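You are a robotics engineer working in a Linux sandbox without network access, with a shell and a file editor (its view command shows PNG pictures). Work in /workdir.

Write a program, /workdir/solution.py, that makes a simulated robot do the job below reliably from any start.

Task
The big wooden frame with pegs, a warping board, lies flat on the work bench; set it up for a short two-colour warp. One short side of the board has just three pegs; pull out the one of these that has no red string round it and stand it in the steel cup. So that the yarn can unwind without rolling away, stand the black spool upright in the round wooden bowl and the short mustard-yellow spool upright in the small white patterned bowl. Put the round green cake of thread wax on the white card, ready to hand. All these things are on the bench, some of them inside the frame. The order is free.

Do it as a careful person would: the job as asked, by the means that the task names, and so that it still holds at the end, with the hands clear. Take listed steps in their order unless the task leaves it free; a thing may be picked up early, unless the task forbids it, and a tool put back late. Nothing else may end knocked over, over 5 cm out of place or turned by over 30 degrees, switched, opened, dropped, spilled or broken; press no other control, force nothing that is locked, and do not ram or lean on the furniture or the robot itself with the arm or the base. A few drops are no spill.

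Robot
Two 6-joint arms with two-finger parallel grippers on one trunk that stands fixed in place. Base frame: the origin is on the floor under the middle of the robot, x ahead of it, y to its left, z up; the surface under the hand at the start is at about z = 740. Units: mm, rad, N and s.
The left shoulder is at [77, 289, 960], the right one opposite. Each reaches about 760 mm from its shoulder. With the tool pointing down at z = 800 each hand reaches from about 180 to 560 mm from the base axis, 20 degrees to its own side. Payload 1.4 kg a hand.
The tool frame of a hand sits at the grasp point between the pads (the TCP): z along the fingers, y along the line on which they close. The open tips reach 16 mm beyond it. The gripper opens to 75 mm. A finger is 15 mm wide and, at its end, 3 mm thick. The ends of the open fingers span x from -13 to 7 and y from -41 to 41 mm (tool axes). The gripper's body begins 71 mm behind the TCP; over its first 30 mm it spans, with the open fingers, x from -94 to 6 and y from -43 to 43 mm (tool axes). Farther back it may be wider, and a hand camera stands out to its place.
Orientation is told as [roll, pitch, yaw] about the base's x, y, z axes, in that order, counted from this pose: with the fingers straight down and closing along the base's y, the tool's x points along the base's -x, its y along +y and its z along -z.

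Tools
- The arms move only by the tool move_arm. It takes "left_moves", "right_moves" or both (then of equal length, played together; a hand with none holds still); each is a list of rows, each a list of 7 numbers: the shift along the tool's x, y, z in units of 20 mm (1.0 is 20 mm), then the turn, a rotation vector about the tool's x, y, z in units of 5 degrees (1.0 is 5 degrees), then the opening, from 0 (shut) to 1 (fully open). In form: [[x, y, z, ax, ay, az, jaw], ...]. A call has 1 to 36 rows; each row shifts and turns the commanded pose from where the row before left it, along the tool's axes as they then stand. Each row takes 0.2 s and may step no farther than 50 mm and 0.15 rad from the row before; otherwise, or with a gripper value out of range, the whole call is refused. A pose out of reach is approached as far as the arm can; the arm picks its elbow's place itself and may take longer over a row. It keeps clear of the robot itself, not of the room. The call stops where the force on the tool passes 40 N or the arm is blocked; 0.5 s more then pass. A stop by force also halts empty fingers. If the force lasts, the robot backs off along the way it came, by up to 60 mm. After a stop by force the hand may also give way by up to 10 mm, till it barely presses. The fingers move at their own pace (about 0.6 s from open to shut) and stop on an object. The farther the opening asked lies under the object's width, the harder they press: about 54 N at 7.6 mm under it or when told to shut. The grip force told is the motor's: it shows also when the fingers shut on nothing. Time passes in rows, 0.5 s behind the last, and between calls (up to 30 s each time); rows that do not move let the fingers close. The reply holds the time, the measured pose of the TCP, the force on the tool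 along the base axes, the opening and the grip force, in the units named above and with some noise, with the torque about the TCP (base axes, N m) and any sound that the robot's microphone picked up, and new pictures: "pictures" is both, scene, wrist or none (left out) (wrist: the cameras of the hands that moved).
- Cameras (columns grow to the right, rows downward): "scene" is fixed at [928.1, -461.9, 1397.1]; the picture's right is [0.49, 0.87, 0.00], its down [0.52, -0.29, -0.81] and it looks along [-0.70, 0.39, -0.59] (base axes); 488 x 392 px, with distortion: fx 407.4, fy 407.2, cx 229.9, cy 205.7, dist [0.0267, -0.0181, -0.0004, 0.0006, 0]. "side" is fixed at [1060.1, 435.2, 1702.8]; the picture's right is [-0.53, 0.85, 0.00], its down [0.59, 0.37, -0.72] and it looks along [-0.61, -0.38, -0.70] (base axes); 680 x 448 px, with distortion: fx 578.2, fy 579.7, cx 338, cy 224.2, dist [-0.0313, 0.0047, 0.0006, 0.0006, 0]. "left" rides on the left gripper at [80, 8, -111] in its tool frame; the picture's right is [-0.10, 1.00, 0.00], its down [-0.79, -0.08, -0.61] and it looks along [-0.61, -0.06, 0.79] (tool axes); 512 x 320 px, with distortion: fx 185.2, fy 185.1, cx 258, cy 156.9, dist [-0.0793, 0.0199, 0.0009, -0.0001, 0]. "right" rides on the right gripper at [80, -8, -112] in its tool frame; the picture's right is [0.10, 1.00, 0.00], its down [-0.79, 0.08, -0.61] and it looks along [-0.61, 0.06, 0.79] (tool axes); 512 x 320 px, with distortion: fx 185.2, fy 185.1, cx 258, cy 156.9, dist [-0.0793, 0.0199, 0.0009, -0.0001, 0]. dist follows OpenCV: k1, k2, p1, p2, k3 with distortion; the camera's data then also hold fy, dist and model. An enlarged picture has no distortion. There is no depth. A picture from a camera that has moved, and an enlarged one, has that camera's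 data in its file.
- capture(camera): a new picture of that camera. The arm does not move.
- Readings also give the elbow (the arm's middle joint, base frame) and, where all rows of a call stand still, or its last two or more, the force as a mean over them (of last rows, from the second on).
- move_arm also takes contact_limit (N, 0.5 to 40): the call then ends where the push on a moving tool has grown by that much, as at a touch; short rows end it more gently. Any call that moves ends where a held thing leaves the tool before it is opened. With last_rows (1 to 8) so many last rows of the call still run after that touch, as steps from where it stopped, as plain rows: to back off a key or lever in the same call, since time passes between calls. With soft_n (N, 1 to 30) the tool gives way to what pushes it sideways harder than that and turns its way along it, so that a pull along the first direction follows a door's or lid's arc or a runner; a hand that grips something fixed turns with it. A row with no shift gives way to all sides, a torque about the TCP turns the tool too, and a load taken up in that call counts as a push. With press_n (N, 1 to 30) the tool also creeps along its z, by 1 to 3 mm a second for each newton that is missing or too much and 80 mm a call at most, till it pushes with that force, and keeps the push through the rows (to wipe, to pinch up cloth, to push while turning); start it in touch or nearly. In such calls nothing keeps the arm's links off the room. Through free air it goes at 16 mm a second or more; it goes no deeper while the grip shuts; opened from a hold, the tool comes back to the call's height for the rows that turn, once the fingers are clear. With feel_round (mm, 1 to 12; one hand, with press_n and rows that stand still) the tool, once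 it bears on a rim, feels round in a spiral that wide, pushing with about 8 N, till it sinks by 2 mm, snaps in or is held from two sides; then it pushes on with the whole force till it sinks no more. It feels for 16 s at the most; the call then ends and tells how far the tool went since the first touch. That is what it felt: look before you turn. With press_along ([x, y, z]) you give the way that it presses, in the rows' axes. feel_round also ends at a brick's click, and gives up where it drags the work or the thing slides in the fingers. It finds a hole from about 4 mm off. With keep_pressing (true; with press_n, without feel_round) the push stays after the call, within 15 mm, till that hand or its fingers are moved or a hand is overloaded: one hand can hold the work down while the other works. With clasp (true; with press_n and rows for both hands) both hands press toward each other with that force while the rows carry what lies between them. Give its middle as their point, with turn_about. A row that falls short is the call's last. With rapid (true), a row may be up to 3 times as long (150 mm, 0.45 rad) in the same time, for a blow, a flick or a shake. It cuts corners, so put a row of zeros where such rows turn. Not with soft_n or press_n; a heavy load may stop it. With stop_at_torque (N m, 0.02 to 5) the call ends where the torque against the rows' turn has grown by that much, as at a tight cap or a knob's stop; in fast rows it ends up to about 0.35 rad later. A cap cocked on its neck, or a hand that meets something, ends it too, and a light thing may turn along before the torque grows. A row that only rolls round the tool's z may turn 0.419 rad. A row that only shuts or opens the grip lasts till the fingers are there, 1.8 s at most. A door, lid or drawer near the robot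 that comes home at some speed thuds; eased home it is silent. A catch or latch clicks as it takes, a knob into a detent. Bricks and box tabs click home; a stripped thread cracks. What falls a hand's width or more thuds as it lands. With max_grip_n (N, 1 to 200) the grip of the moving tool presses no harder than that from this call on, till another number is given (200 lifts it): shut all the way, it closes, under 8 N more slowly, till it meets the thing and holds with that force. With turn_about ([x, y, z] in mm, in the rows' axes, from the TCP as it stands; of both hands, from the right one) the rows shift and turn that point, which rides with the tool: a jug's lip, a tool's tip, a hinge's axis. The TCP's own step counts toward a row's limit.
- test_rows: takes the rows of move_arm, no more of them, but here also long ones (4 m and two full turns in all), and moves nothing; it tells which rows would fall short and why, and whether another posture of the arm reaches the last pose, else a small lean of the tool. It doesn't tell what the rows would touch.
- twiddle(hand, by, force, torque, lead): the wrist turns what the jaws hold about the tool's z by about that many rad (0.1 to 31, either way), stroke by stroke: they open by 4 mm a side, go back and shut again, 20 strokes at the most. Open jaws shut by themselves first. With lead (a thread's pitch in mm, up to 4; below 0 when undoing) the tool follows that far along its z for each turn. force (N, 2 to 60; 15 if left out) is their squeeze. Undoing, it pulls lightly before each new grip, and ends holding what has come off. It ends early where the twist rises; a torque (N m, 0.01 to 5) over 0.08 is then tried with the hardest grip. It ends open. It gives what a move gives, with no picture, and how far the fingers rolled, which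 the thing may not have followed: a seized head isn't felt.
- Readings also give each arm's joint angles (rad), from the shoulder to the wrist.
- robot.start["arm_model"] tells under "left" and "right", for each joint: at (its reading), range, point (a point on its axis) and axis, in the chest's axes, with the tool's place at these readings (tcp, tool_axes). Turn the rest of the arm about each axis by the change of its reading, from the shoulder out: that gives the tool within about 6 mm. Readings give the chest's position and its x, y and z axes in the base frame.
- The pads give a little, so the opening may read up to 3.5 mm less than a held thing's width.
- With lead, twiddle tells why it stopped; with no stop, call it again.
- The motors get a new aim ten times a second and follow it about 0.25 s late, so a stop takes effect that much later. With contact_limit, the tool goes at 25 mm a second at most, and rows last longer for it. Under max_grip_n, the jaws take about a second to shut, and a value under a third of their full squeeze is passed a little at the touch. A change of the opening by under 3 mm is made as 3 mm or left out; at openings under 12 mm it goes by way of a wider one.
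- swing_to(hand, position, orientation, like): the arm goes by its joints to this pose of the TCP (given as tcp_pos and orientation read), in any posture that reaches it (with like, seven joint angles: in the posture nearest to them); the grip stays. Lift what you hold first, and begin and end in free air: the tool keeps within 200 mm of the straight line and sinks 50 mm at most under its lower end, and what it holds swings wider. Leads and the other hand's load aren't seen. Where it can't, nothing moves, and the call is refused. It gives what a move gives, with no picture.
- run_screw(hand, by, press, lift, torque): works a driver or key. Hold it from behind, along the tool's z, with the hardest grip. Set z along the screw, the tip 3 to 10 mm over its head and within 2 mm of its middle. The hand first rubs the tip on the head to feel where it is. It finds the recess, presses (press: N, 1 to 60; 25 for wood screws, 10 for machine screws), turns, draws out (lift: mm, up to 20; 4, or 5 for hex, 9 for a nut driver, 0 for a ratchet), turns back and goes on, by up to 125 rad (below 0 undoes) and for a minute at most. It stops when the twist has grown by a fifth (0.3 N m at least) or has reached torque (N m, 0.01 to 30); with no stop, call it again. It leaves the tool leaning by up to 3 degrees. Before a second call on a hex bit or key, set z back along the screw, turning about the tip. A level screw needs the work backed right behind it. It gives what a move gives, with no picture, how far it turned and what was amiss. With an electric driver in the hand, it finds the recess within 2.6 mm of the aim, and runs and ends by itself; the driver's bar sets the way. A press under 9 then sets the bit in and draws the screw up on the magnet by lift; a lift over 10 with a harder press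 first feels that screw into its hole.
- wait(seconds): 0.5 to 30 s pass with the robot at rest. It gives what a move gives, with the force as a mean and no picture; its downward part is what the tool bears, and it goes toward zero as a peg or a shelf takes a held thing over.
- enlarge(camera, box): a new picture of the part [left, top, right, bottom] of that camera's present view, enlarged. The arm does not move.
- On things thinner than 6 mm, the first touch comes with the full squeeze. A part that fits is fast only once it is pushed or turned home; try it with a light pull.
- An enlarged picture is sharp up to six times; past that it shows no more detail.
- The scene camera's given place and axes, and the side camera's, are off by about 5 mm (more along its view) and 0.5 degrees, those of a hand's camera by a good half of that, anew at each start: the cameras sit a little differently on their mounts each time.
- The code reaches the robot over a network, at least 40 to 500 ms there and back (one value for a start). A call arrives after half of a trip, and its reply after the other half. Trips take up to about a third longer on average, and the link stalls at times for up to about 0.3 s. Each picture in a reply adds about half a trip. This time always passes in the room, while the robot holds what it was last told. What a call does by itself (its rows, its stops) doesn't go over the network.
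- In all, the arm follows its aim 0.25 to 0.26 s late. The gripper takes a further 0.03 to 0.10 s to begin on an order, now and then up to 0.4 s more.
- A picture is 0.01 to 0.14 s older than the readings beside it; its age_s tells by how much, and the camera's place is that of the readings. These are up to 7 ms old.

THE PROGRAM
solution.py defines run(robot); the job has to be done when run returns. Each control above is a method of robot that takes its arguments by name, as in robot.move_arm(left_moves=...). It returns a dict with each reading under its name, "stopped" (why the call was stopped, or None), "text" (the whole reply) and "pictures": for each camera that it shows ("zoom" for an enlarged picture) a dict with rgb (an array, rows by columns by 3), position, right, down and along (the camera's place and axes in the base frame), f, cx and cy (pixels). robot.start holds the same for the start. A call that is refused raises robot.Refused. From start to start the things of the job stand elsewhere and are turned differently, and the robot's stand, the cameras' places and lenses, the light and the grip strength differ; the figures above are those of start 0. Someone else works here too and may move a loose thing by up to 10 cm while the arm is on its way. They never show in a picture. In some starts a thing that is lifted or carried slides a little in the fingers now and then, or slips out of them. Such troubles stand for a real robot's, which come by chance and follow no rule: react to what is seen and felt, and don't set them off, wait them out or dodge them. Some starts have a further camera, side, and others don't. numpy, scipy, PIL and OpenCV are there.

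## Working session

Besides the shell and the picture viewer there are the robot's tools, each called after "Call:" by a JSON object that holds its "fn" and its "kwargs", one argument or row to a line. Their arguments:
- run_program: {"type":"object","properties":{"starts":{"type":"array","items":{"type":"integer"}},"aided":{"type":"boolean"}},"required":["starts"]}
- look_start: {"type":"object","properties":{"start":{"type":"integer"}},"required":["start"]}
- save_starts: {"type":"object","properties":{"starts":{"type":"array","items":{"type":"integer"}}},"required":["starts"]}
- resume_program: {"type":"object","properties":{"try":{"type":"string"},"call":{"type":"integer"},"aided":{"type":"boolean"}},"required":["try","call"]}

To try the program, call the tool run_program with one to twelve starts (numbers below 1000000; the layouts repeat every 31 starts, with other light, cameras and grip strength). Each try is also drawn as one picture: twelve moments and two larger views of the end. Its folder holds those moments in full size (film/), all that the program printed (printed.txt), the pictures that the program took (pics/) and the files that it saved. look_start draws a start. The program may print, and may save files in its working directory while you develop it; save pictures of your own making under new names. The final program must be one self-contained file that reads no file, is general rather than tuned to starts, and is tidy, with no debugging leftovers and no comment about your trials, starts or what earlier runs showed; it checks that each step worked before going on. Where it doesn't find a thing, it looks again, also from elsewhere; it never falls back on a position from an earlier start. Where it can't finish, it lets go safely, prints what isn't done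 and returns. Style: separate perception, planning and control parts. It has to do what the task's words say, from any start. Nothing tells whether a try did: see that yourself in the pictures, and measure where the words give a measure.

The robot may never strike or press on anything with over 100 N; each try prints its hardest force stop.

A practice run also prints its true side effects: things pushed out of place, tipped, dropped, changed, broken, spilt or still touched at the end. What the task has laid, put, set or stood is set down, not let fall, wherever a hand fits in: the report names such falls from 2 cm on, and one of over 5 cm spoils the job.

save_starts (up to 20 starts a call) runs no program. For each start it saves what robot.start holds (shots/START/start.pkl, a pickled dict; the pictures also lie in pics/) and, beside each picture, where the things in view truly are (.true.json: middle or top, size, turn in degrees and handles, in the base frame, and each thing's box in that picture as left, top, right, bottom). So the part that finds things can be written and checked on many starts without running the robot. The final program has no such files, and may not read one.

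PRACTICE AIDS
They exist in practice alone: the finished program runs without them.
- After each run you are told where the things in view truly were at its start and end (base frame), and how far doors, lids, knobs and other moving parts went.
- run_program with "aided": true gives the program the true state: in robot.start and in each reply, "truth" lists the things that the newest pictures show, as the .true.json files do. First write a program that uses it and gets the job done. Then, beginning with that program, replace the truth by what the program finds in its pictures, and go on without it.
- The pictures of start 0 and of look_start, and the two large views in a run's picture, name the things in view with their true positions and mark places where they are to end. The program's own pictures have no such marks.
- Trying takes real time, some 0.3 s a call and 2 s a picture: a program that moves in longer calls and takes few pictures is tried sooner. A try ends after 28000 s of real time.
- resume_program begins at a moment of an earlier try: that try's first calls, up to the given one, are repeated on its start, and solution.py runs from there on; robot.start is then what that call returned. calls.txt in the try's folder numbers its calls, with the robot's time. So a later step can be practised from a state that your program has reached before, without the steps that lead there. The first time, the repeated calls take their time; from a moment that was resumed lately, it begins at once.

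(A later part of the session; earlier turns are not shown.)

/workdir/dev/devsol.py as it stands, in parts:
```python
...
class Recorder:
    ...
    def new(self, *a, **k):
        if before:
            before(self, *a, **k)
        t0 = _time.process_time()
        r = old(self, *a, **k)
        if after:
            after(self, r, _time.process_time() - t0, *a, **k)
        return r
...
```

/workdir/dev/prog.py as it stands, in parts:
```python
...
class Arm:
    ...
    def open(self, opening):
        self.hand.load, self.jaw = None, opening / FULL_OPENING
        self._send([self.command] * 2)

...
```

```bash
cd /workdir && sed -n 1380,1828p solution.py
```

```text
    def _rate(self, hand, ways):
        """For each way: its cost, and the room at its tightest spot (none if it is out of reach)."""
        spheres = [HAND_SPHERES, finger_spheres(hand.opening)]
        if hand.load:
            spheres.append(placed(hand.hold, hand.load.spheres()))
        spheres = np.vstack(spheres)
        poses = np.array([sampled(way, 14) for way in ways])
        margins, heights = self.margins(hand, poses), self.heights(poses, spheres)
        gaps = np.minimum(self.gaps(hand, poses, spheres), heights)
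        strain = 20 * shortfall(gaps, 35) + 10 * shortfall(margins, 0.2) + shortfall(heights, 60 if hand.load else 130)
        costs = dot(length(np.diff(poses[..., :3, 3], axis=1)), (1 + strain + 20 * self.snags(hand, poses))[:, 1:])
        unavoidable = min(gaps[0, 0], max(gaps[0, -1], 5)) - 1
        rooms = np.where(gaps > unavoidable, 35, gaps).min(1)
        rooms[margins.min(1) < min(0, margins[0, 0] - 0.01)] = 0
        return costs + 5000 * shortfall(rooms, 20), rooms

    def way_up(self, hand):
        """The pose straight above the hand at which it and its load are clear, as far as it is in reach."""
        lowest = hand.load.foot[2] if hand.load else hand.pose[2, 3]
        poses = between(hand.pose, shifted(hand.pose, max(CRUISE_Z + 40 - lowest, 0) * UP), np.linspace(0, 1, 12))
        return poses[max(np.cumprod(self.margins(hand, poses) > 0.02).sum() - 1, 0)]

    def viewpoint(self, hand, target, heading, slant=0.8):
        """A pose from which the hand's camera sees the target, looking about this way; None if there is none."""
        ahead, poses, costs = unit(np.array([-0.3, 0, 1])), [], []
        tilts = np.radians(np.arange(-30, 41, 10))
        for yaw, tilt, distance in grid(np.arange(-2.4, 2.5, 0.15), tilts, [270, 320, 380]):
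            axes = tool_axes(0, -tilt, yaw)
            askew = length(axes @ ahead - tool_axes(0, -slant, heading)[:, 2])
            if askew < 0.2 + 0.6 * slant:
                poses.append(frame(axes, target - axes @ (hand.mount[:3, 3] + distance * ahead)))
                costs.append(1.5 * askew + 0.1 * abs(yaw - heading) + distance / 400)
        poses = np.array(poses)
        gaps = self.gaps(hand, poses, OPEN_HAND_SPHERES)
        fit = (self.margins(hand, poses) > 0.2) & (gaps > 40) & (poses[:, 2, 3] > CRUISE_Z + 30)
        return poses[np.argmin(np.where(fit, costs, np.inf))] if fit.any() else None


# ======================================================================================
# Control
# ======================================================================================

class Setback(Exception):
    """A step did not go as planned; it calls for a new look and a new plan."""


def required(value, complaint):
    if value is None:
        raise Setback(complaint)
    return value


class Arm:
    """Drives one arm so that its hand gets to true poses, despite soft joints and wrong readings."""

    PULL_LEAD, PULL_TWIST = 17, 0.3

    def __init__(self, robot, world, side):
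        self.robot, self.world, self.hand = robot, world, world.hands[side]
        self.command, self.jaw = self.hand.reading, 1.0

    def _send(self, commands, **options):
        """Plays one row for each of the commanded poses."""
        for first in range(0, len(commands), 36):
            poses = [self.command, *commands[first:first + 36]]
            steps = [twist_between(np.eye(4), inverse(a) @ b) for a, b in zip(poses, poses[1:])]
            rows = [[*(step[3:] / 20).tolist(), *(np.degrees(step[:3]) / 5).tolist(), self.jaw] for step in steps]
            try:
                reply = self.robot.move_arm(**{self.hand.side + "_moves": rows}, pictures="none", **options)
            except self.robot.Refused as refusal:
                raise Setback(f"a move was refused: {refusal}") from refusal
            for hand in self.world.hands.values():
                hand.read(reply)
            cut_short = reply["stopped"] or "out of reach" in reply["text"] or "would meet" in reply["text"]
            self.command = self.hand.reading if cut_short else poses[-1]
            if self.hand.load and not self.hand.grips(self.hand.load):
                self.world.lose_load(self.hand)
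                raise Setback("it slipped out of the fingers")
            if cut_short:
                self.hand.snags.append(self.hand.pose)
                raise Setback(reply["stopped"] or "a pose was out of reach")

    def _glide(self, commands, speed):
        """Moves the commanded pose through these poses, easing in and out, at up to speed mm a row."""
        corners = [self.command, *commands]
        twists = np.array([twist_between(a, b) for a, b in zip(corners, corners[1:])])
        marks = np.cumsum([0, *(1e-6 + np.maximum(length(twists[:, 3:]) / speed, length(twists[:, :3]) / 0.11))])
        count = int(np.ceil(1.5 * marks[-1]))
        times = np.arange(1, count + 1) / count
        places = np.interp(marks[-1] * times ** 2 * (3 - 2 * times), marks, np.arange(len(corners)))
        legs = np.minimum(places.astype(int), len(commands) - 1)
        self._send([between(corners[leg], corners[leg + 1], [place - leg])[0] for leg, place in zip(legs, places)])

    def lag(self):
        return length(self.command[:3, 3] - self.hand.reading[:3, 3])

    def travel(self, way):
        """A move through free air."""
        self._glide([self.hand.error.reading_for(pose) for pose in way], 28 if self.hand.load else 40)
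        if self.lag() > 18:
            self.command = self.hand.reading

    def step(self, pose, speed=12):
        """A short move that carries the joints' present lag along."""
        missing = twist_between(self.hand.reading, self.hand.error.reading_for(pose))
        self._glide([twisted(self.command, missing)], speed)

    def settle(self, pose, within=1.5, speed=12):
        """Moves to the pose and nudges the command till friction has given way."""
        for _ in range(4):
            self.step(pose, speed)
            off = twist_between(self.hand.pose, pose)
            if (length(off[3:]) < within and length(off[:3]) < 0.01 * within) or self.lag() > 18:
                break

    def lower(self, pose):
        """Goes down the pose's plumb line in short steps, to the pose or to a touch; tells whether it touched."""
        lead = self.command[2, 3] - self.hand.reading[2, 3]
        gaps = [(self.hand.pose - pose)[2, 3]]
        while gaps[-1] > 1.5 and (len(gaps) < 4 or gaps[-3] - gaps[-1] > 3):
            self.step(shifted(pose, max(gaps[-1] - 5, 0) * UP), 5)
            gaps.append((self.hand.pose - pose)[2, 3])
        push = lead - (self.command[2, 3] - self.hand.reading[2, 3])
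        if push > 7 and gaps[-1] > 1.5:
            self._glide([shifted(self.command, (push - 5) * UP)], 5)
        return gaps[-1] > 1.5

    def work_loose(self):
        """Draws a tight peg out with a light pull while twisting it to and fro, so that the frame stays put."""
        hand, start, axis, pivot = self.hand, self.hand.pose, self.hand.load.axis, self.hand.load.middle
        lag = self.PULL_LEAD
        for stroke in range(80):
            risen = (hand.pose[:3, 3] - start[:3, 3]) @ axis
            if risen > PEG_LIFT - self.PULL_LEAD / 2:
                return
            turn = (-1) ** stroke * self.PULL_TWIST * (lag > 0.55 * self.PULL_LEAD)
            aim = twisted(start, np.append(turn * axis, min(risen + self.PULL_LEAD, PEG_LIFT + 5) * axis), pivot)
            reading = hand.error.reading_for(aim)
            self._glide([twisted(reading, 0.8 * lag * hand.linkage.stray(reading, axis))], 8)
            lag = (aim[:3, 3] - hand.pose[:3, 3]) @ axis
        raise Setback("it does not come out of its hole")

    def open(self, opening):
        self.hand.load, self.jaw = None, opening / FULL_OPENING
        self._send([self.command] * 2)

    def close(self, force):
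        self.jaw = 0.0
        self._send([self.command] * 3, max_grip_n=force)


class Eyes:
    """Takes the pictures from which the world is kept up to date."""

    def __init__(self, robot, world):
        self.robot, self.world, self.latest = robot, world, {}

    def pictures(self, cameras):
        return {camera: self.robot.capture(camera=camera)["pictures"][camera] for camera in cameras}

    def views(self, pictures):
        views = [self.world.view(camera, picture) for camera, picture in pictures.items()]
        self.latest.update({view.camera: view for view in views})
        return views

    def look(self, *cameras):
        """Updates the world from these cameras; returns the views that could be placed."""
        return self.world.update(self.views(self.pictures(cameras)))

    def look_for(self, name, hand):
        """Looks with the hand's camera, and with the fixed ones if that is not enough; tells if the thing is seen."""
        views = self.look(hand.side)
        if name not in self.world.in_sight:
            self.world.update(views + self.views(self.pictures(self.world.cameras)))
        return name in self.world.in_sight

    def close_ups(self, cameras, point, radius):
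        """Enlarged pictures of the point's surroundings, from those of the cameras that have it in view."""
        views = []
        for view in map(self.latest.get, cameras):
            pixel, inside = view.project(point)
            if inside:
                half = max(radius * view.scale(point), view.size[1] / 12)
                box = np.clip([pixel - half, pixel + half], 0, view.size).astype(int).ravel().tolist()
                picture = self.robot.enlarge(camera=view.camera, box=box)["pictures"]["zoom"]
                views.append(self.world.view(view.camera, picture, enlarged=True))
        return views

    def check_load(self, hand):
        """Finds how the load lies in the fingers, from the hand's latest picture and the fixed cameras' close-ups."""
        close_ups = self.close_ups(self.world.cameras, hand.load.middle, 0.6 * hand.load.shape.height + 35)
        self.world.fit_load(hand, [self.latest[hand.side], *close_ups])


LOOKOUTS = (("left", (430, 80), -0.5), ("right", (400, -350), 0), ("left", (480, 300), 0), ("right", (450, -120), 0.5))
ATTEMPTS, ROUNDS = 5, 3
HOVER = 16


class Job:
    """Carries out the steps, looking before and after every move that matters."""

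    def __init__(self, robot):
        self.robot = robot
        self.world = World(robot.start)
        self.planner = Planner(self.world)
        self.eyes = Eyes(robot, self.world)
        self.arms = {side: Arm(robot, self.world, side) for side in SIDES}
        self.missed_at = {}

    def run(self):
        if self.survey():
            self.persist(self.tell_pegs_apart, attempts=1)
            for _ in range(ROUNDS):
                for name in GOALS:
                    self.see_to(name)
                self.stand_back()
                if not self.undone():
                    break
        for name in self.undone():
            print(f"Not done: the {name} is not set down at the {GOALS[name]}.")

    def undone(self):
        return [name for name in GOALS if not self.world.at_goal(name)]

    # Moving about

    def go(self, arm, pose):
        """Takes the hand to the pose along a clear way, with the other arm out of the way."""
        for other in self.arms.values():
            if other is not arm:
                self.park(other)
        arm.travel(required(self.planner.route(arm.hand, pose), "there is no clear way"))

    def park(self, arm):
        pose = frame(tool_axes(0, 0, 0), PARKING[arm.hand.side])
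        if length(arm.hand.pose[:3, 3] - pose[:3, 3]) > 50:
            arm.travel(required(self.planner.route(arm.hand, pose), "there is no clear way back"))

    def rise(self, arm):
        """Lifts the hand clear of what it was working at; a hand that holds nothing opens first."""
        if not arm.hand.load and arm.jaw == 0:
            arm.open(FULL_OPENING)
        arm.step(self.planner.way_up(arm.hand))

    def stand_back(self):
        """Parks the arms and looks over the whole bench."""
        for arm in self.arms.values():
            self.persist(self.park, arm)
        self.eyes.look(*self.world.cameras)

    def persist(self, step, *arguments, attempts=2):
        """Runs the step till it works, getting clear and looking anew after each setback."""
        for _ in range(attempts):
            try:
                return step(*arguments)
            except Setback as setback:
                print(f"Setback: {setback}.")
            for arm in self.arms.values():
                with contextlib.suppress(Setback):
                    self.rise(arm)
            self.eyes.look(*SIDES, *self.world.cameras)

    # Finding things

    def survey(self):
        """Builds the world from the first pictures, or else from new ones with the hands elsewhere."""
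        pictures = self.robot.start["pictures"]
        for rise in (0, 40, 80):
            if self.world.survey(self.eyes.views(pictures)):
                return True
            for side, arm in self.arms.items():
                with contextlib.suppress(Setback):
                    arm.travel([frame(tool_axes(0, 0, 0), PARKING[side] + rise * UP)])
            pictures = self.eyes.pictures(pictures)
        print("The frame was not found.")
        return False

    def lookouts(self, places):
        """Takes an empty hand's camera to each of the places in turn, and yields what is seen from there."""
        for side, *sight in places:
            arm = self.arms[side]
            pose = None if arm.hand.load else self.planner.viewpoint(arm.hand, *sight)
            if pose is not None:
                self.go(arm, pose)
                yield self.eyes.look(side, *self.world.cameras)

    def find(self, name):
        """The thing, looked for from other places if it is not known."""
        if name == "peg" and name not in self.world.sought:
            self.tell_pegs_apart()
        sweep = self.lookouts((side, (*place, BENCH_Z), heading) for side, place, heading in LOOKOUTS)
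        while name not in self.world.things:
            required(next(sweep, None), f"the {name} is nowhere to be seen")
        return self.world.things[name]

    def tell_pegs_apart(self):
        """Finds the peg without a string, from close-ups of the fixed cameras or else of a hand's."""
        row = to_world(self.world.board.pose, PEG_HOLES)
        sweep = self.lookouts((side, row[hole], heading) for hole in (3, 1, 5)
                              for side, heading in (("right", 0.9), ("left", -0.9)))
        cameras = self.world.cameras
        while self.world.doubtful_pegs or not self.world.single_out_idle_peg(
                [self.eyes.close_ups(cameras, peg.foot + (HOLE_DEPTH + 33) * peg.axis, 45) for peg in self.world.pegs]):
            views = required(next(sweep, None), "the pegs and their strings cannot be made out")
            self.world.find_pegs(views)
            cameras = [view.camera for view in views]

    def tell_ends_apart(self, spool):
        """Finds out which end of a lying spool is its top, by a close-up from straight above."""
        sides = SIDES if spool.middle[1] > 0 else SIDES[::-1]
        views = next(self.lookouts((side, spool.middle, 0, 0) for side in sides), [])
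        close_ups = self.eyes.close_ups([view.camera for view in views if view.hand], spool.middle, 80)
        if not close_ups or self.world.things.get(spool.name) is not spool:
            raise Setback(f"the ends of the {spool.name} cannot be made out")
        self.world.tell_ends_apart(spool, close_ups[0])

    def recheck(self, name, hand, strict=False):
        """The thing, if it is still where it was.

        If strict, a thing that is not plainly seen is forgotten, unless it was missed here before and found again.
        """
        before = self.world.things[name].foot.copy()
        if not self.eyes.look_for(name, hand) and strict and length(before - self.missed_at.get(name, 0)) > 12:
            self.missed_at[name] = before
            self.world.things.pop(name, None)
        thing = self.world.things.get(name)
        if not thing or length(thing.foot - before) > 12:
            raise Setback(f"the {name} is not where it was")
        return thing

    # Handling things

    def see_to(self, name):
        self.persist(self.transfer, name, attempts=ATTEMPTS)
        for arm in self.arms.values():
            if arm.hand.load:
                self.persist(self.put_aside, arm)

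    def transfer(self, name):
        """Takes the thing to its goal from wherever it is now, by way of a stopover if one grasp will not do."""
        arm = next((arm for arm in self.arms.values() if arm.hand.load), None)
        if not arm:
            thing, goal = self.find(name), self.find(GOALS[name])
            if self.world.at_goal(name):
                return
            if not thing.upright and name == "peg":
                self.planner.choose_top(thing, goal.seat)
            elif not thing.upright and thing.shape.tall:
                self.tell_ends_apart(thing)
            grasps = self.planner.grasps(thing)
            grasp = self.planner.best_grasp(thing, grasps, goal.seat)
            if not grasp:
                grasp, _ = required(self.planner.stopover(thing, grasps, goal), f"the {name} cannot be taken")
            arm = self.arms[grasp.hand.side]
            self.pick(arm, name, grasp.hold)
        self.place(arm, GOALS[name])
        self.confirm(arm, name)

    def pick(self, arm, name, hold):
        hand, thing = arm.hand, self.world.things[name]
        stance = required(self.planner.pick_stance(hand, thing, hold), f"the {name} cannot be taken")
        self.world.in_progress = True
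        arm.open(opening_for(thing))
        self.go(arm, stance.far)
        stance = self.aim_at_thing(hand, name, hold, stance, strict=True)
        arm.settle(stance.near, 4)
        stance = self.aim_at_thing(hand, name, hold, stance)
        arm.step(shifted(stance.final, HOVER * UP))
        stance = self.aim_at_thing(hand, name, hold, stance)
        arm.lower(stance.final)
        thing = self.recheck(name, hand)
        arm.close(GRIPS[name].force)
        if not hand.grips(thing):
            raise Setback(f"the fingers missed the {name}")
        hand.take(thing)
        if thing.freedom is IN_HOLE:
            arm.work_loose()
            self.world.follow_frame(self.eyes.views(self.eyes.pictures(self.world.cameras)))
        else:
            arm.step(shifted(hand.pose, (stance.away - stance.final)[:3, 3]), 7)

    def aim_at_thing(self, hand, name, hold, stance, strict=False):
        """The stance for taking the thing, mended by a new look at it."""
        thing = self.recheck(name, hand, strict and self.world.things[name].freedom is not IN_HOLE)
        return required(self.planner.pick_stance(hand, thing, hold, stance.final), f"the {name} has no room")

    def place(self, arm, goal_name):
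        hand, goal = arm.hand, self.find(goal_name)
        stance = self.planner.place_stance(hand, hand.load, hand.hold, goal.seat)
        if not stance:
            self.put_aside(arm, goal)
            raise Setback(f"the {goal_name} calls for a new grasp")
        self.go(arm, stance.far)
        stance = self.aim_at_goal(hand, goal_name, stance, strict=True)
        arm.settle(stance.near, 3)
        stance = self.aim_at_goal(hand, goal_name, stance)
        arm.step(shifted(stance.final, HOVER * UP))
        stance = self.aim_at_goal(hand, goal_name, stance, load_in_view=False)
        self.set_down(arm, stance, self.world.things[goal_name].seat)

    def aim_at_goal(self, hand, goal_name, stance, strict=False, load_in_view=True):
        """The stance for setting the load down, mended by a new look at the goal and at the load."""
        goal = self.recheck(goal_name, hand, strict)
        if load_in_view:
            self.eyes.check_load(hand)
        return required(self.planner.place_stance(hand, hand.load, hand.hold, goal.seat, stance.final),
                        f"the {goal_name} has no room")

    def set_down(self, arm, stance, seat):
        """Lowers the load till it stands, lets go and draws the hand away."""
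        thing = arm.hand.load
        if not arm.lower(shifted(stance.final, -30 * UP)):
            raise Setback(f"there is nothing to set the {thing.name} on")
        thing.pose, thing.freedom = seat.pose, seat.freedom
        self.world.fallen.discard(thing.name)
        arm.open(GRIPS[thing.name].release)
        arm.step(stance.away)

    def confirm(self, arm, name):
        """Checks that the thing has stayed at its goal, from better places if need be."""
        goal = self.world.things[GOALS[name]]
        sweep = self.lookouts((arm.hand.side, goal.middle, heading) for heading in (-0.5, 0.5))
        self.eyes.look_for(name, arm.hand)
        while name not in self.world.in_sight:
            if next(sweep, None) is None:
                self.world.things.pop(name, None)
                break
        if not self.world.at_goal(name):
            raise Setback(f"the {name} has not stayed at the {GOALS[name]}")

    def put_aside(self, arm, goal=None):
        """Sets the load down on the bare bench, if possible where it can be taken on to the goal."""
        hand = arm.hand
        held = [Grasp(0, hand, hand.hold)]
        plan = goal and self.planner.stopover(hand.load, held, goal) or self.planner.stopover(hand.load, held, None)
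        _, seat = required(plan, f"there is no place for the {hand.load.name}")
        stance = self.planner.place_stance(hand, hand.load, hand.hold, seat)
        self.go(arm, stance.far)
        self.eyes.look(hand.side)
        arm.settle(stance.near, 3)
        self.eyes.look(hand.side)
        arm.step(shifted(stance.final, HOVER * UP))
        self.set_down(arm, stance, seat)


def run(robot):
    Job(robot).run()
```

```bash
cd /workdir/runs/035_start3003 && awk '{printf "%s:%s:%s  ", $1,$2,substr($4,1,4)} END{print ""}' calls.txt | cut -c1-3600; ls pics | grep left | grep png | tr '\n' ' '; ls /workdir/dev
```

```text
1:12.4:enla  2:12.6:enla  3:12.7:enla  4:12.9:enla  5:13.1:enla  6:13.3:enla  7:16.3:move  8:17.8:move  9:20.2:move  10:20.2:capt  11:23.6:move  12:24.3:move  13:25.1:move  14:25.9:move  15:25.9:capt  16:26.3:capt  17:26.4:capt  18:30.9:move  19:31.7:move  20:31.7:capt  21:31.8:capt  22:31.9:capt  23:32.0:capt  24:36.4:move  25:38.4:move  26:38.4:capt  27:38.8:capt  28:38.9:capt  29:42.5:move  30:43.3:move  31:43.3:capt  32:43.7:capt  33:43.8:capt  34:45.9:move  35:45.9:capt  36:46.3:capt  37:46.4:capt  38:48.1:move  39:49.1:move  40:50.0:move  41:51.0:move  42:51.1:capt  43:51.4:capt  44:51.5:capt  45:54.5:move  46:56.6:move  47:57.9:move  48:62.1:move  49:62.9:move  50:63.0:capt  51:63.0:capt  52:63.1:capt  53:63.2:capt  54:68.5:move  55:69.8:move  56:69.8:capt  57:70.2:capt  58:70.3:capt  59:73.8:move  60:74.8:move  61:74.8:capt  62:75.2:capt  63:75.3:capt  64:77.4:move  65:77.5:capt  66:77.8:capt  67:77.9:capt  68:79.6:move  69:80.8:move  70:81.8:move  71:81.8:capt  72:82.2:capt  73:82.2:capt  74:86.5:move  75:87.9:move  76:92.2:move  77:93.0:move  78:93.1:capt  79:93.2:capt  80:93.3:capt  81:93.3:capt  82:98.5:move  83:99.7:move  84:99.7:capt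  85:100.1:capt  86:100.2:capt  87:103.7:move  88:104.7:move  89:104.8:capt  90:105.1:capt  91:105.2:capt  92:107.4:move  93:107.4:capt  94:107.8:capt  95:107.9:capt  96:109.6:move  97:110.5:move  98:111.5:move  99:112.3:move  100:112.3:capt  101:112.7:capt  102:112.8:capt  103:115.8:move  104:118.3:move  105:119.7:move  106:124.0:move  107:124.8:move  108:124.9:capt  109:125.0:capt  110:125.1:capt  111:125.2:capt  112:130.7:move  113:131.9:move  114:132.0:capt  115:135.1:move  116:136.1:move  117:136.2:capt  118:136.5:capt  119:136.6:capt  120:138.7:move  121:138.7:capt  122:139.1:capt  123:139.2:capt  124:140.8:move  125:142.0:move  126:143.0:move  127:144.0:move  128:144.0:capt  129:144.4:capt  130:144.5:capt  131:147.2:move  132:148.6:move  133:152.9:move  134:153.7:move  135:153.8:capt  136:153.9:capt  137:154.0:capt  138:154.1:capt  139:157.6:move  140:160.8:move  141:160.8:capt  142:162.9:move  143:163.0:capt  144:164.7:move  145:164.8:capt  146:166.1:move  147:167.0:move  148:168.0:move  149:168.9:move  150:168.9:capt  151:171.4:move  152:173.7:move  153:176.0:move  154:176.0:capt  155:176.3:enla  156:176.5:enla  157:178.7:move  158:178.8:capt  159:179.0:enla  160:179.2:enla  161:181.6:move  162:181.7:capt  163:182.9:move  164:183.8:move  165:184.8:move  166:185.8:move  167:186.8:move  168:187.7:move  169:188.7:move  170:190.3:move  171:192.8:move  172:192.9:capt  173:195.7:move  174:199.3:move  175:202.3:move  176:202.3:capt  177:204.9:move  178:204.9:capt  179:206.6:move  180:206.7:capt  181:207.9:move  182:208.8:move  183:209.8:move  184:210.8:move  185:210.8:capt  186:213.0:move  187:215.4:move  188:218.2:move  189:218.3:capt  190:218.6:capt  191:218.7:capt  192:219.3:enla  193:219.5:enla  194:221.7:move  195:221.8:capt  196:222.1:enla  197:222.2:enla  198:224.7:move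  199:224.7:capt  200:225.0:capt  201:225.1:capt  202:226.7:move  203:227.6:move  204:228.6:move  205:229.6:move  206:230.5:move  207:231.5:move  208:232.3:move  209:233.4:move  210:236.2:move  211:236.3:capt  212:239.0:move  213:241.6:move  214:246.4:move  215:246.5:capt  216:248.5:move  217:248.6:capt  218:250.4:move  219:250.5:capt  220:251.7:move  221:252.8:move  222:253.7:move  223:253.8:capt  224:255.6:move  225:257.1:move  226:259.5:move  227:261.9:move  228:264.2:move  229:266.6:move  230:269.0:move  231:271.4:move  232:273.8:move  233:276.2:move  234:278.6:move  235:281.1:move  236:283.6:move  237:286.0:move  
000_left.png 012_left.png 018_left.png 024_left.png 031_left.png 036_left.png 040_left.png 047_left.png 057_left.png 064_left.png 069_left.png 073_left.png 079_left.png 088_left.png 095_left.png 100_left.png 104_left.png 111_left.png 120_left.png 127_left.png 130_left.png 134_left.png 141_left.png 149_left.png 155_left.png 158_left.png 160_left.png 165_left.png 170_left.png 174_left.png 178_left.png 190_left.png 236_left.png 238_left.png 240_left.png 245_left.png 282_left.png 288_left.png 294_left.png 303_left.png 311_left.png 314_left.png 318_left.png 325_left.png 331_left.png 336_left.png 340_left.png 351_left.png armfit.py
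board.npy
board.py
build.sh
calib.py
col.py
colstat.py
conv.py
core.py
cs0.pkl
cs1.pkl
data.py
devsol.py
ed.py
ends2.pkl
exp_id.py
exp_pull.py
final_v1.py
final_v2.py
final_v3.py
fp_new.pkl
fp_old.pkl
hooks.py
kin.py
lg.py
lk.py
looks
mk_drop.py
mk_ends.py
mk_looks.py
old_control.py
ortho.py
ov.py
parts_v1
parts_v2
poses.pkl
prog.py
res.sh
rp.py
sheet.py
t_cs.py
t_cs2.py
t_cs3.py
t_d.py
t_d2.py
t_d3.py
t_d4.py
t_d5.py
t_d6.py
t_e.py
t_e2.py
t_e3.py
t_e4.py
t_err.py
t_ev.py
t_flip.py
t_fp.py
t_fp2.py
t_fric.py
t_fric2.py
t_h.py
t_k.py
t_link.py
t_lp.py
t_mc.py
t_mc2.py
t_mc3.py
t_mc4.py
t_mc5.py
t_one.py
t_pegcup.py
t_plan.py
t_prof.py
t_r.py
t_r2.py
t_reach.py
t_reach2.py
t_reach3.py
t_reach4.py
t_reg.py
t_survey.py
t_two.py
t_vp.py
t_x.py
t_y.py
t_z.py
tools.py
traces.py
traces_short.txt
wr.py
```

```bash
cd /workdir && python - <<'E'
from PIL import Image, ImageDraw
d='runs/035_start3003/pics/'
names=['012','018','024','031','036','040','047','069','073','079','100','104','111','127','130','134','141','331','336','340']
W,H=400,250
sheet=Image.new('RGB',(W*4,H*5))
for i,n in enumerate(names):
    im=Image.open(d+n+'_left.png').convert('RGB').crop((96,60,416,260)).resize((W,H),Image.LANCZOS)
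    ImageDraw.Draw(im).text((4,4),n,fill=(255,255,0))
    sheet.paste(im,((i%4)*W,(i//4)*H))
sheet.save('dev/s3003.png')
E
ls runs/035_start3003/pics | head -80 | tr '\n' ' '
```

```text
000_left.json 000_left.png 000_right.json 000_right.png 000_scene.json 000_scene.png 000_side.json 000_side.png 001_zoom.json 001_zoom.png 003_zoom.json 003_zoom.png 004_zoom.json 004_zoom.png 005_zoom.json 005_zoom.png 006_zoom.json 006_zoom.png 007_zoom.json 007_zoom.png 012_left.json 012_left.png 018_left.json 018_left.png 019_scene.json 019_scene.png 020_side.json 020_side.png 024_left.json 024_left.png 025_right.json 025_right.png 026_scene.json 026_scene.png 027_side.json 027_side.png 031_left.json 031_left.png 032_scene.json 032_scene.png 033_side.json 033_side.png 036_left.json 036_left.png 037_scene.json 037_scene.png 038_side.json 038_side.png 040_left.json 040_left.png 041_scene.json 041_scene.png 042_side.json 042_side.png 047_left.json 047_left.png 048_scene.json 048_scene.png 049_side.json 049_side.png 057_left.json 057_left.png 058_right.json 058_right.png 059_scene.json 059_scene.png 060_side.json 060_side.png 064_left.json 064_left.png 065_scene.json 065_scene.png 066_side.json 066_side.png 069_left.json 069_left.png 070_scene.json 070_scene.png 071_side.json 071_side.png 
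```

View /workdir/dev/s3003.png

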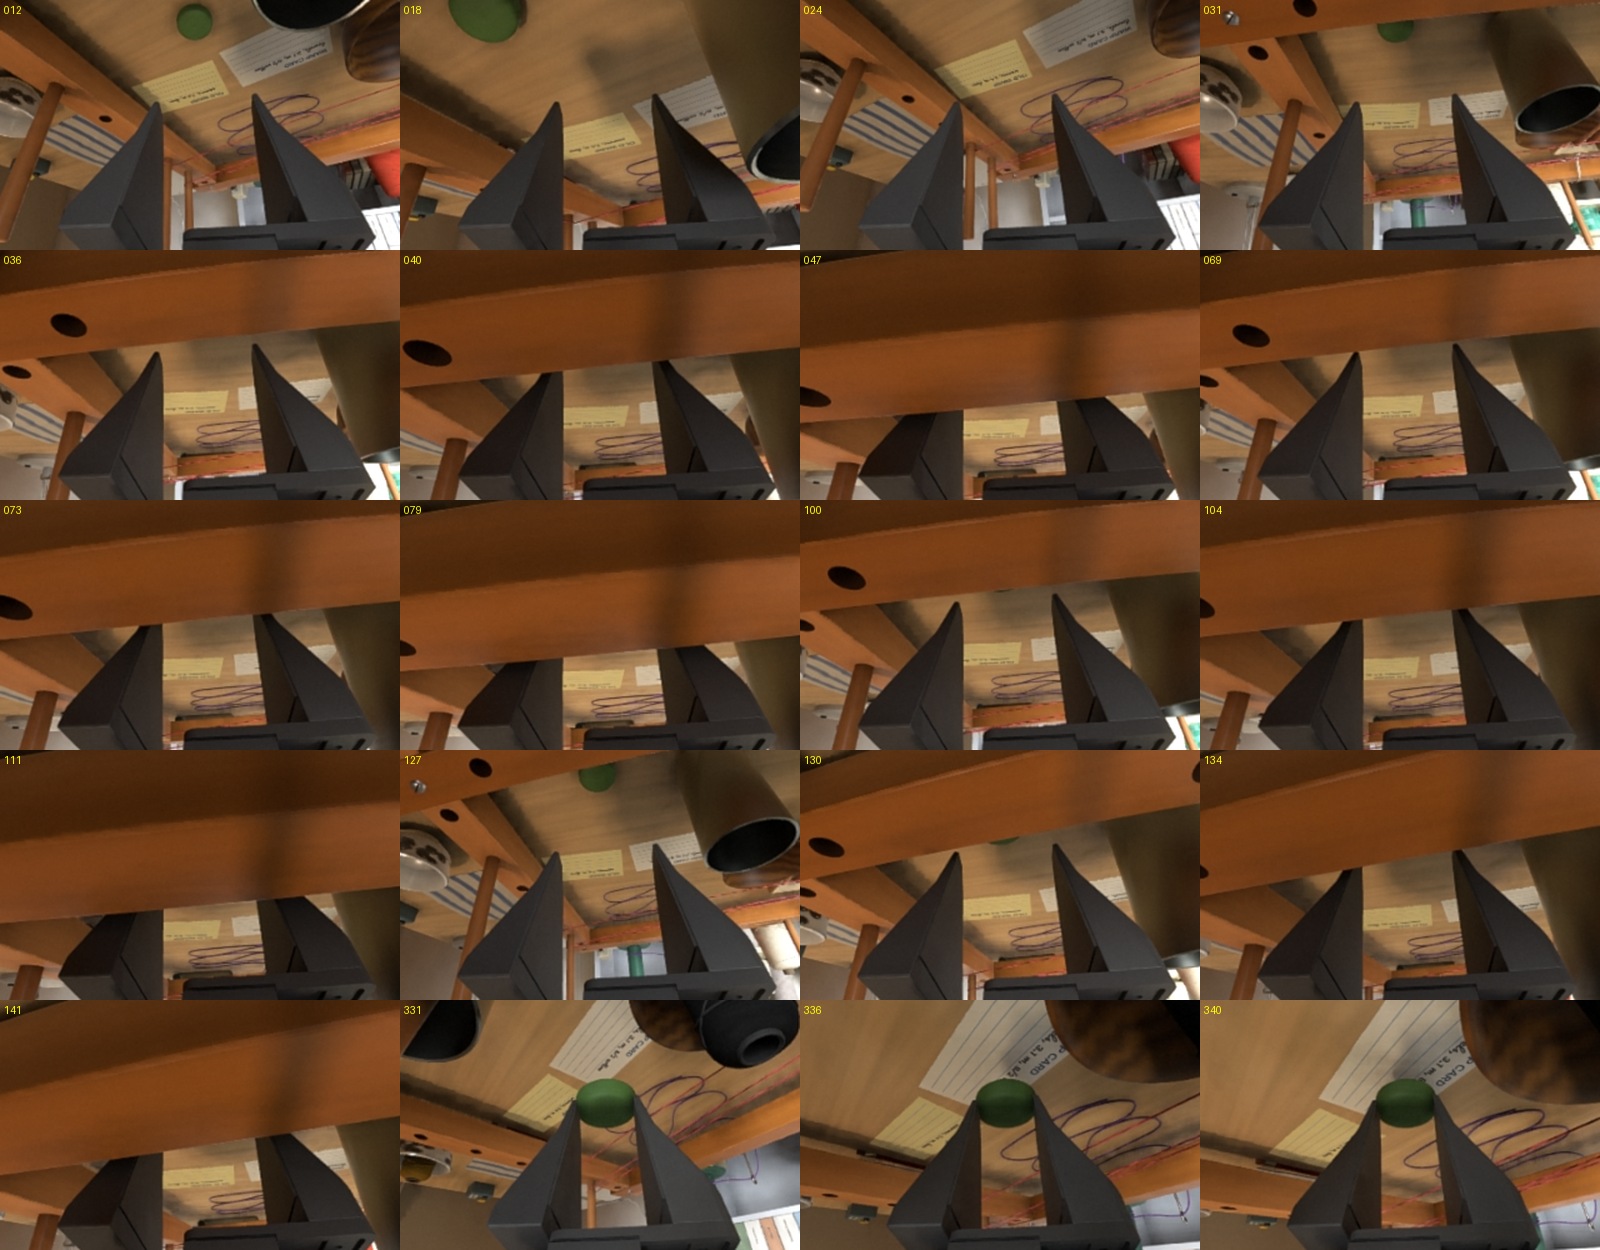

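```bash
cd /workdir && cat parts/4_plan.py
```

```text
# ======================================================================================
# Planning
# ======================================================================================

# height: where on its axis a thing is taken; release: the opening that lets it go;
# leans: how it may lean when it is set down.
Grip = namedtuple("Grip", "height force release leans")
GRIPS = {
    "wax": Grip(10, 22, 56, (0, 0.1, 0.2)),
    "peg": Grip(142, 60, 60, (0, 0.1)),
    "black spool": Grip(76, 40, 72, (0,)),
    "mustard spool": Grip(50, 40, 61, (0,)),
}
PAD_MIDDLE, FINGERTIPS = (-3, 0, 2.5), (1, 0, 11.5)
PARKING = {"left": (250, 400, 985), "right": (250, -410, 985)}
CRUISE_Z = BENCH_Z + 130
PEG_LIFT = HOLE_DEPTH + 32

# The hand comes by way of far and near to the final pose, and then goes to away.
Stance = namedtuple("Stance", "cost far near final away")
Grasp = namedtuple("Grasp", "cost hand hold")


def holds_for(thing):
    """Yields, each with a price, poses in the tool's axes in which the thing may be held."""
    usual = GRIPS[thing.name].height
    pad = FINGERTIPS if thing.middle[2] < BENCH_Z + 15 else PAD_MIDDLE
    ways = grid(np.arange(-20, 61, 5) if thing.shape.tall else np.arange(-30, 41, 5), [usual])
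    if not thing.upright:
        ways = np.vstack([grid([30, 40, 50, 60], [usual]), grid([70, 90, 110], [usual, usual * 0.7, usual * 0.4])])
        ways = np.vstack([ways, ways * [-1, 1]])
    for degrees, height in ways:
        tool = frame(tool_axes(0, -np.radians(degrees), 0), height * UP)
        slant = degrees if thing.upright else abs(degrees)
        yield abs(slant - 23) / 57 + 1 - height / usual, frame(origin=pad) @ inverse(tool)


def opening_for(thing):
    """How wide the fingers stand as they come at the thing."""
    stands_free = thing.upright and thing.shape.tall and thing.freedom is not LEANING
    return FULL_OPENING if stands_free else 2 * thing.shape.radius + 18


def shortfall(values, wanted):
    return (np.maximum(wanted - values, 0) / wanted) ** 2


class Planner:
    """Chooses arms, grasps and ways that are in reach and clear of everything known."""

    def __init__(self, world):
        self.world, self.random = world, np.random.default_rng(0)

    def gaps(self, hand, poses, spheres, ignore=None):
        """For each of the tool's poses, the smallest gap between the spheres it carries and any solid."""
        spheres = placed(poses, spheres)
        centres = spheres[..., :3]
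        distances = [solid.distance(centres) for solid in self.world.solids() + self.world.doubtful_pegs
                     if solid not in (hand.load, ignore) and solid.name != "card"]
        distances.append(distance_from_boxes(TRUNK_AND_SHOULDERS, centres))
        return (np.min(distances, axis=0) - spheres[..., 3]).min(-1)

    @staticmethod
    def heights(poses, spheres):
        """For each of the tool's poses, how far the spheres it carries are above the bench."""
        return (to_world(poses, spheres[:, :3])[..., 2] - spheres[:, 3]).min(-1) - BENCH_Z

    @staticmethod
    def margins(hand, poses):
        """How far each pose is from the joints' limits and from the rest of the robot; below 0 it is out of reach."""
        readings = hand.error.reading_for(poses)
        spheres = placed(readings, OPEN_HAND_SPHERES)
        boxes = [*TRUNK_AND_SHOULDERS, *(HAND_BOX + PARKING[side] for side in SIDES if side != hand.side)]
        gaps = (distance_from_boxes(boxes, spheres[..., :3]) - spheres[..., 3]).min(-1) - SELF_CLEARANCE
        return np.minimum(hand.linkage.margin(readings), gaps / 75)

    @staticmethod
    def snags(hand, poses):
        """For each pose, how many times the hand has been stopped close to it."""
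        counts = np.zeros(poses.shape[:-2])
        for snag in hand.snags:
            apart = length(np.swapaxes(poses - snag, -1, -2))
            counts += (apart[..., 3] < 30) & (apart[..., :3].max(-1) < 0.35)
        return counts

    def _best_stance(self, hand, stances, thing, opening):
        """The cheapest of the stances, rated by reach and by room; None if none of them will do."""
        corners = np.array([stance[1:] for stance in stances])
        margins = self.margins(hand, corners).min(1)
        fingers = finger_spheres(opening)
        usable = np.flatnonzero((margins > 0.06) & (self.heights(corners[:, 2], fingers) > -2))
        if not len(usable):
            return None
        poses = np.array([sampled(way, 4) for way in corners[usable]])
        body_gaps = np.minimum(self.gaps(hand, poses, HAND_SPHERES), self.heights(poses, HAND_SPHERES)).min(1)
        finger_gaps = self.gaps(hand, poses, fingers, thing).min(1)
        twist = np.abs(hand.linkage.posture(corners[usable, 2]).angles[:, 4:]).sum(1)
        costs = (np.array([stances[i].cost for i in usable]) + 0.15 * twist + 2 * shortfall(margins[usable], 0.4)
                 + 4 * shortfall(body_gaps, 22) + 3 * shortfall(finger_gaps, 12) + 4 * self.snags(hand, poses).max(1))
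        costs[np.minimum(body_gaps, finger_gaps) < 0] = np.inf
        best = np.argmin(costs)
        return stances[usable[best]]._replace(cost=costs[best]) if np.isfinite(costs[best]) else None

    @staticmethod
    def _turns(pose, hold, like):
        """The tool's poses that have the thing at this pose, turned about its axis; with a price for each."""
        finals = twisted(pose @ inverse(hold), np.outer(np.radians(np.arange(0, 360, 7.5)), [*pose[:3, 2], 0, 0, 0]),
                         pose[:3, 3])
        return [(3 * abs(final[2, 1]) + (0 if like is None else 3 * length(twist_between(like, final)[:3])), final)
                for final in finals if final[2, 2] < -0.3]

    def pick_stance(self, hand, thing, hold, like=None):
        """How to come at a thing so that it is held in this way; near to the pose like, if given."""
        lift = PEG_LIFT * thing.axis if thing.freedom is IN_HOLE else 40 * UP
        stances = []
        for price, final in self._turns(thing.pose, hold, like):
            near = shifted(final, -42 * final[:3, 2])
            for extra, back in ((0, -final[:3, 2]), (0.3, UP)):
                far = shifted(near, 45 * back)
                far[2, 3] = max(far[2, 3], CRUISE_Z + 15)
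                stances.append(Stance(price + extra, far, near, final, shifted(final, lift)))
        return self._best_stance(hand, stances, thing, opening_for(thing)) if stances else None

    def place_stance(self, hand, thing, hold, seat, like=None):
        """How to set down on the seat a thing that is held in this way; near to the pose like, if given."""
        grip, stances = GRIPS[thing.name], []
        for (price, level), lean in itertools.product(self._turns(seat.pose, hold, like), grip.leans):
            final = twisted(level, lean * np.append(-level[:3, 1], thing.shape.radius * UP), seat.pose[:3, 3])
            near = shifted(final, max(seat.rim + 24, 35) * UP)
            far = shifted(near, -50 * unit(np.cross(final[:3, 1], UP)))
            far[2, 3] = max(far[2, 3], CRUISE_Z)
            stances.append(Stance(price + 4 * lean, far, near, final, shifted(final, 25 * UP - 55 * final[:3, 2])))
        return self._best_stance(hand, stances, thing, grip.release) if stances else None

    def grasps(self, thing):
        """The ways in which the thing can be taken where it is."""
        return [Grasp(price + stance.cost, hand, hold)
                for hand, (price, hold) in itertools.product(self.world.hands.values(), holds_for(thing))
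                if (stance := self.pick_stance(hand, thing, hold))]

    def best_grasp(self, thing, grasps, seat):
        """The one of the grasps with which the thing is best set down on the seat; None if none will do."""
        stances = [self.place_stance(grasp.hand, thing, grasp.hold, seat) for grasp in grasps]
        usable = [grasp._replace(cost=grasp.cost + stance.cost) for grasp, stance in zip(grasps, stances) if stance]
        return min(usable, key=lambda grasp: grasp.cost, default=None)

    def bench_seats(self, thing, toward):
        """Seats on the bare bench, the handiest first: standing, and lying across the arms' reach."""
        models, rated = [] if thing.name == "peg" else [Body(thing.name, np.eye(4))], []
        for turn in HEADINGS[[3, 9, 4, 8, 2, 10]] if thing.shape.tall else ():
            models.append(Body(thing.name, frame(turn) @ lying_pose(thing.shape), LYING))
        for model in models:
            places = self.world.bare_places(model)
            ways = length(places - thing.middle) + 0.7 * length(places - toward)
            rated += [(ways[i], Seat(shifted(model.pose, places[i]), 0, model.freedom))
                      for i in peaks(-ways, places, 50, min(len(places), 10))]
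        return [seat for _, seat in sorted(rated, key=lambda entry: entry[0])]

    def choose_top(self, peg, seat):
        """Either end of a lying peg will do as its top; takes the one by which it gets to the seat more easily."""
        rated = []
        for pose in (peg.pose, peg.end_for_end().pose):
            peg.pose = pose
            grasps = self.grasps(peg)
            direct = self.best_grasp(peg, grasps, seat)
            rated.append((direct.cost if direct else np.inf, -len(grasps), pose))
        peg.pose = min(rated, key=lambda entry: entry[:2])[2]

    def stopover(self, thing, grasps, goal):
        """A grasp and a seat on the bench from which the thing can go on to the goal (any, if that is None)."""
        options, here = [], thing.pose
        for seat in self.bench_seats(thing, goal.middle if goal else thing.middle):
            first = onward = self.best_grasp(thing, grasps, seat)
            if first and goal:
                thing.pose = seat.pose
                onward = self.best_grasp(thing, self.grasps(thing), goal.seat)
                thing.pose = here
            if onward:
                options.append((first.cost + onward.cost, first, seat))
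            if len(options) == 4:
                break
        return min(options, key=lambda option: option[0])[1:] if options else None

    def route(self, hand, goal):
        """Poses by way of which the hand gets to the goal with its load; None if there is no clear way.

        Where the plain ways are tight, the best of them are bent at random to find more room.
        """
        ways = np.array(list(self._plain_ways(hand, goal)))
        costs, rooms = self._rate(hand, ways)
        for spread in (1, 0.7, 0.5, 0.3):
            if rooms[np.argmin(costs)] > 15:
                break
            ways = np.tile(ways[[0, *np.argsort(costs)[:4]]], (40, 1, 1, 1))
            bends = self.random.normal(0, spread * np.repeat([0.2, 50], 3), (len(ways) - 5, 2, 6))
            ways[5:, 1:3] = twisted(ways[5:, 1:3], bends)
            costs, rooms = self._rate(hand, ways)
        return ways[np.argmin(costs), 1:] if rooms[np.argmin(costs)] > 4 else None

    @staticmethod
    def _plain_ways(hand, goal):
        """Yields the way on which all joints turn evenly, the straight way, and ways that rise and swerve."""
        start = hand.pose
        sideways = unit(np.cross(UP, goal[:3, 3] - start[:3, 3]))
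        yield hand.linkage.between(start, goal, [0, 0.33, 0.67, 1])
        yield between(start, goal, [0, 0.33, 0.67, 1])
        for shares, rise, swerve in itertools.product(((0, 1), (0, 0.7), (0.3, 1), (0.3, 0.7)),
                                                      (0, 35, 70, 120, 170), (0, -70, 70)):
            way = between(start, goal, [0, *shares, 1])
            way[1:3, 2, 3] = max(start[2, 3], goal[2, 3]) + rise
            way[1:3, :3, 3] += np.outer(np.mod(shares, 1) > 0, swerve * sideways)
            yield way

    def _rate(self, hand, ways):
        """For each way: its cost, and the room at its tightest spot (none if it is out of reach)."""
        spheres = [HAND_SPHERES, finger_spheres(hand.opening)]
        if hand.load:
            spheres.append(placed(hand.hold, hand.load.spheres()))
        spheres = np.vstack(spheres)
        poses = np.array([sampled(way, 14) for way in ways])
        margins, heights = self.margins(hand, poses), self.heights(poses, spheres)
        gaps = np.minimum(self.gaps(hand, poses, spheres), heights)
        strain = 20 * shortfall(gaps, 35) + 10 * shortfall(margins, 0.2) + shortfall(heights, 60 if hand.load else 130)
        costs = dot(length(np.diff(poses[..., :3, 3], axis=1)), (1 + strain + 20 * self.snags(hand, poses))[:, 1:])
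        unavoidable = min(gaps[0, 0], max(gaps[0, -1], 5)) - 1
        rooms = np.where(gaps > unavoidable, 35, gaps).min(1)
        rooms[margins.min(1) < min(0, margins[0, 0] - 0.01)] = 0
        return costs + 5000 * shortfall(rooms, 20), rooms

    def way_up(self, hand):
        """The pose straight above the hand at which it and its load are clear, as far as it is in reach."""
        lowest = hand.load.foot[2] if hand.load else hand.pose[2, 3]
        poses = between(hand.pose, shifted(hand.pose, max(CRUISE_Z + 40 - lowest, 0) * UP), np.linspace(0, 1, 12))
        return poses[max(np.cumprod(self.margins(hand, poses) > 0.02).sum() - 1, 0)]

    def viewpoint(self, hand, target, heading, slant=0.8):
        """A pose from which the hand's camera sees the target, looking about this way; None if there is none."""
        ahead, poses, costs = unit(np.array([-0.3, 0, 1])), [], []
        tilts = np.radians(np.arange(-30, 41, 10))
        for yaw, tilt, distance in grid(np.arange(-2.4, 2.5, 0.15), tilts, [270, 320, 380]):
            axes = tool_axes(0, -tilt, yaw)
            askew = length(axes @ ahead - tool_axes(0, -slant, heading)[:, 2])
            if askew < 0.2 + 0.6 * slant:
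                poses.append(frame(axes, target - axes @ (hand.mount[:3, 3] + distance * ahead)))
                costs.append(1.5 * askew + 0.1 * abs(yaw - heading) + distance / 400)
        poses = np.array(poses)
        gaps = self.gaps(hand, poses, OPEN_HAND_SPHERES)
        fit = (self.margins(hand, poses) > 0.2) & (gaps > 40) & (poses[:, 2, 3] > CRUISE_Z + 30)
        return poses[np.argmin(np.where(fit, costs, np.inf))] if fit.any() else None
```

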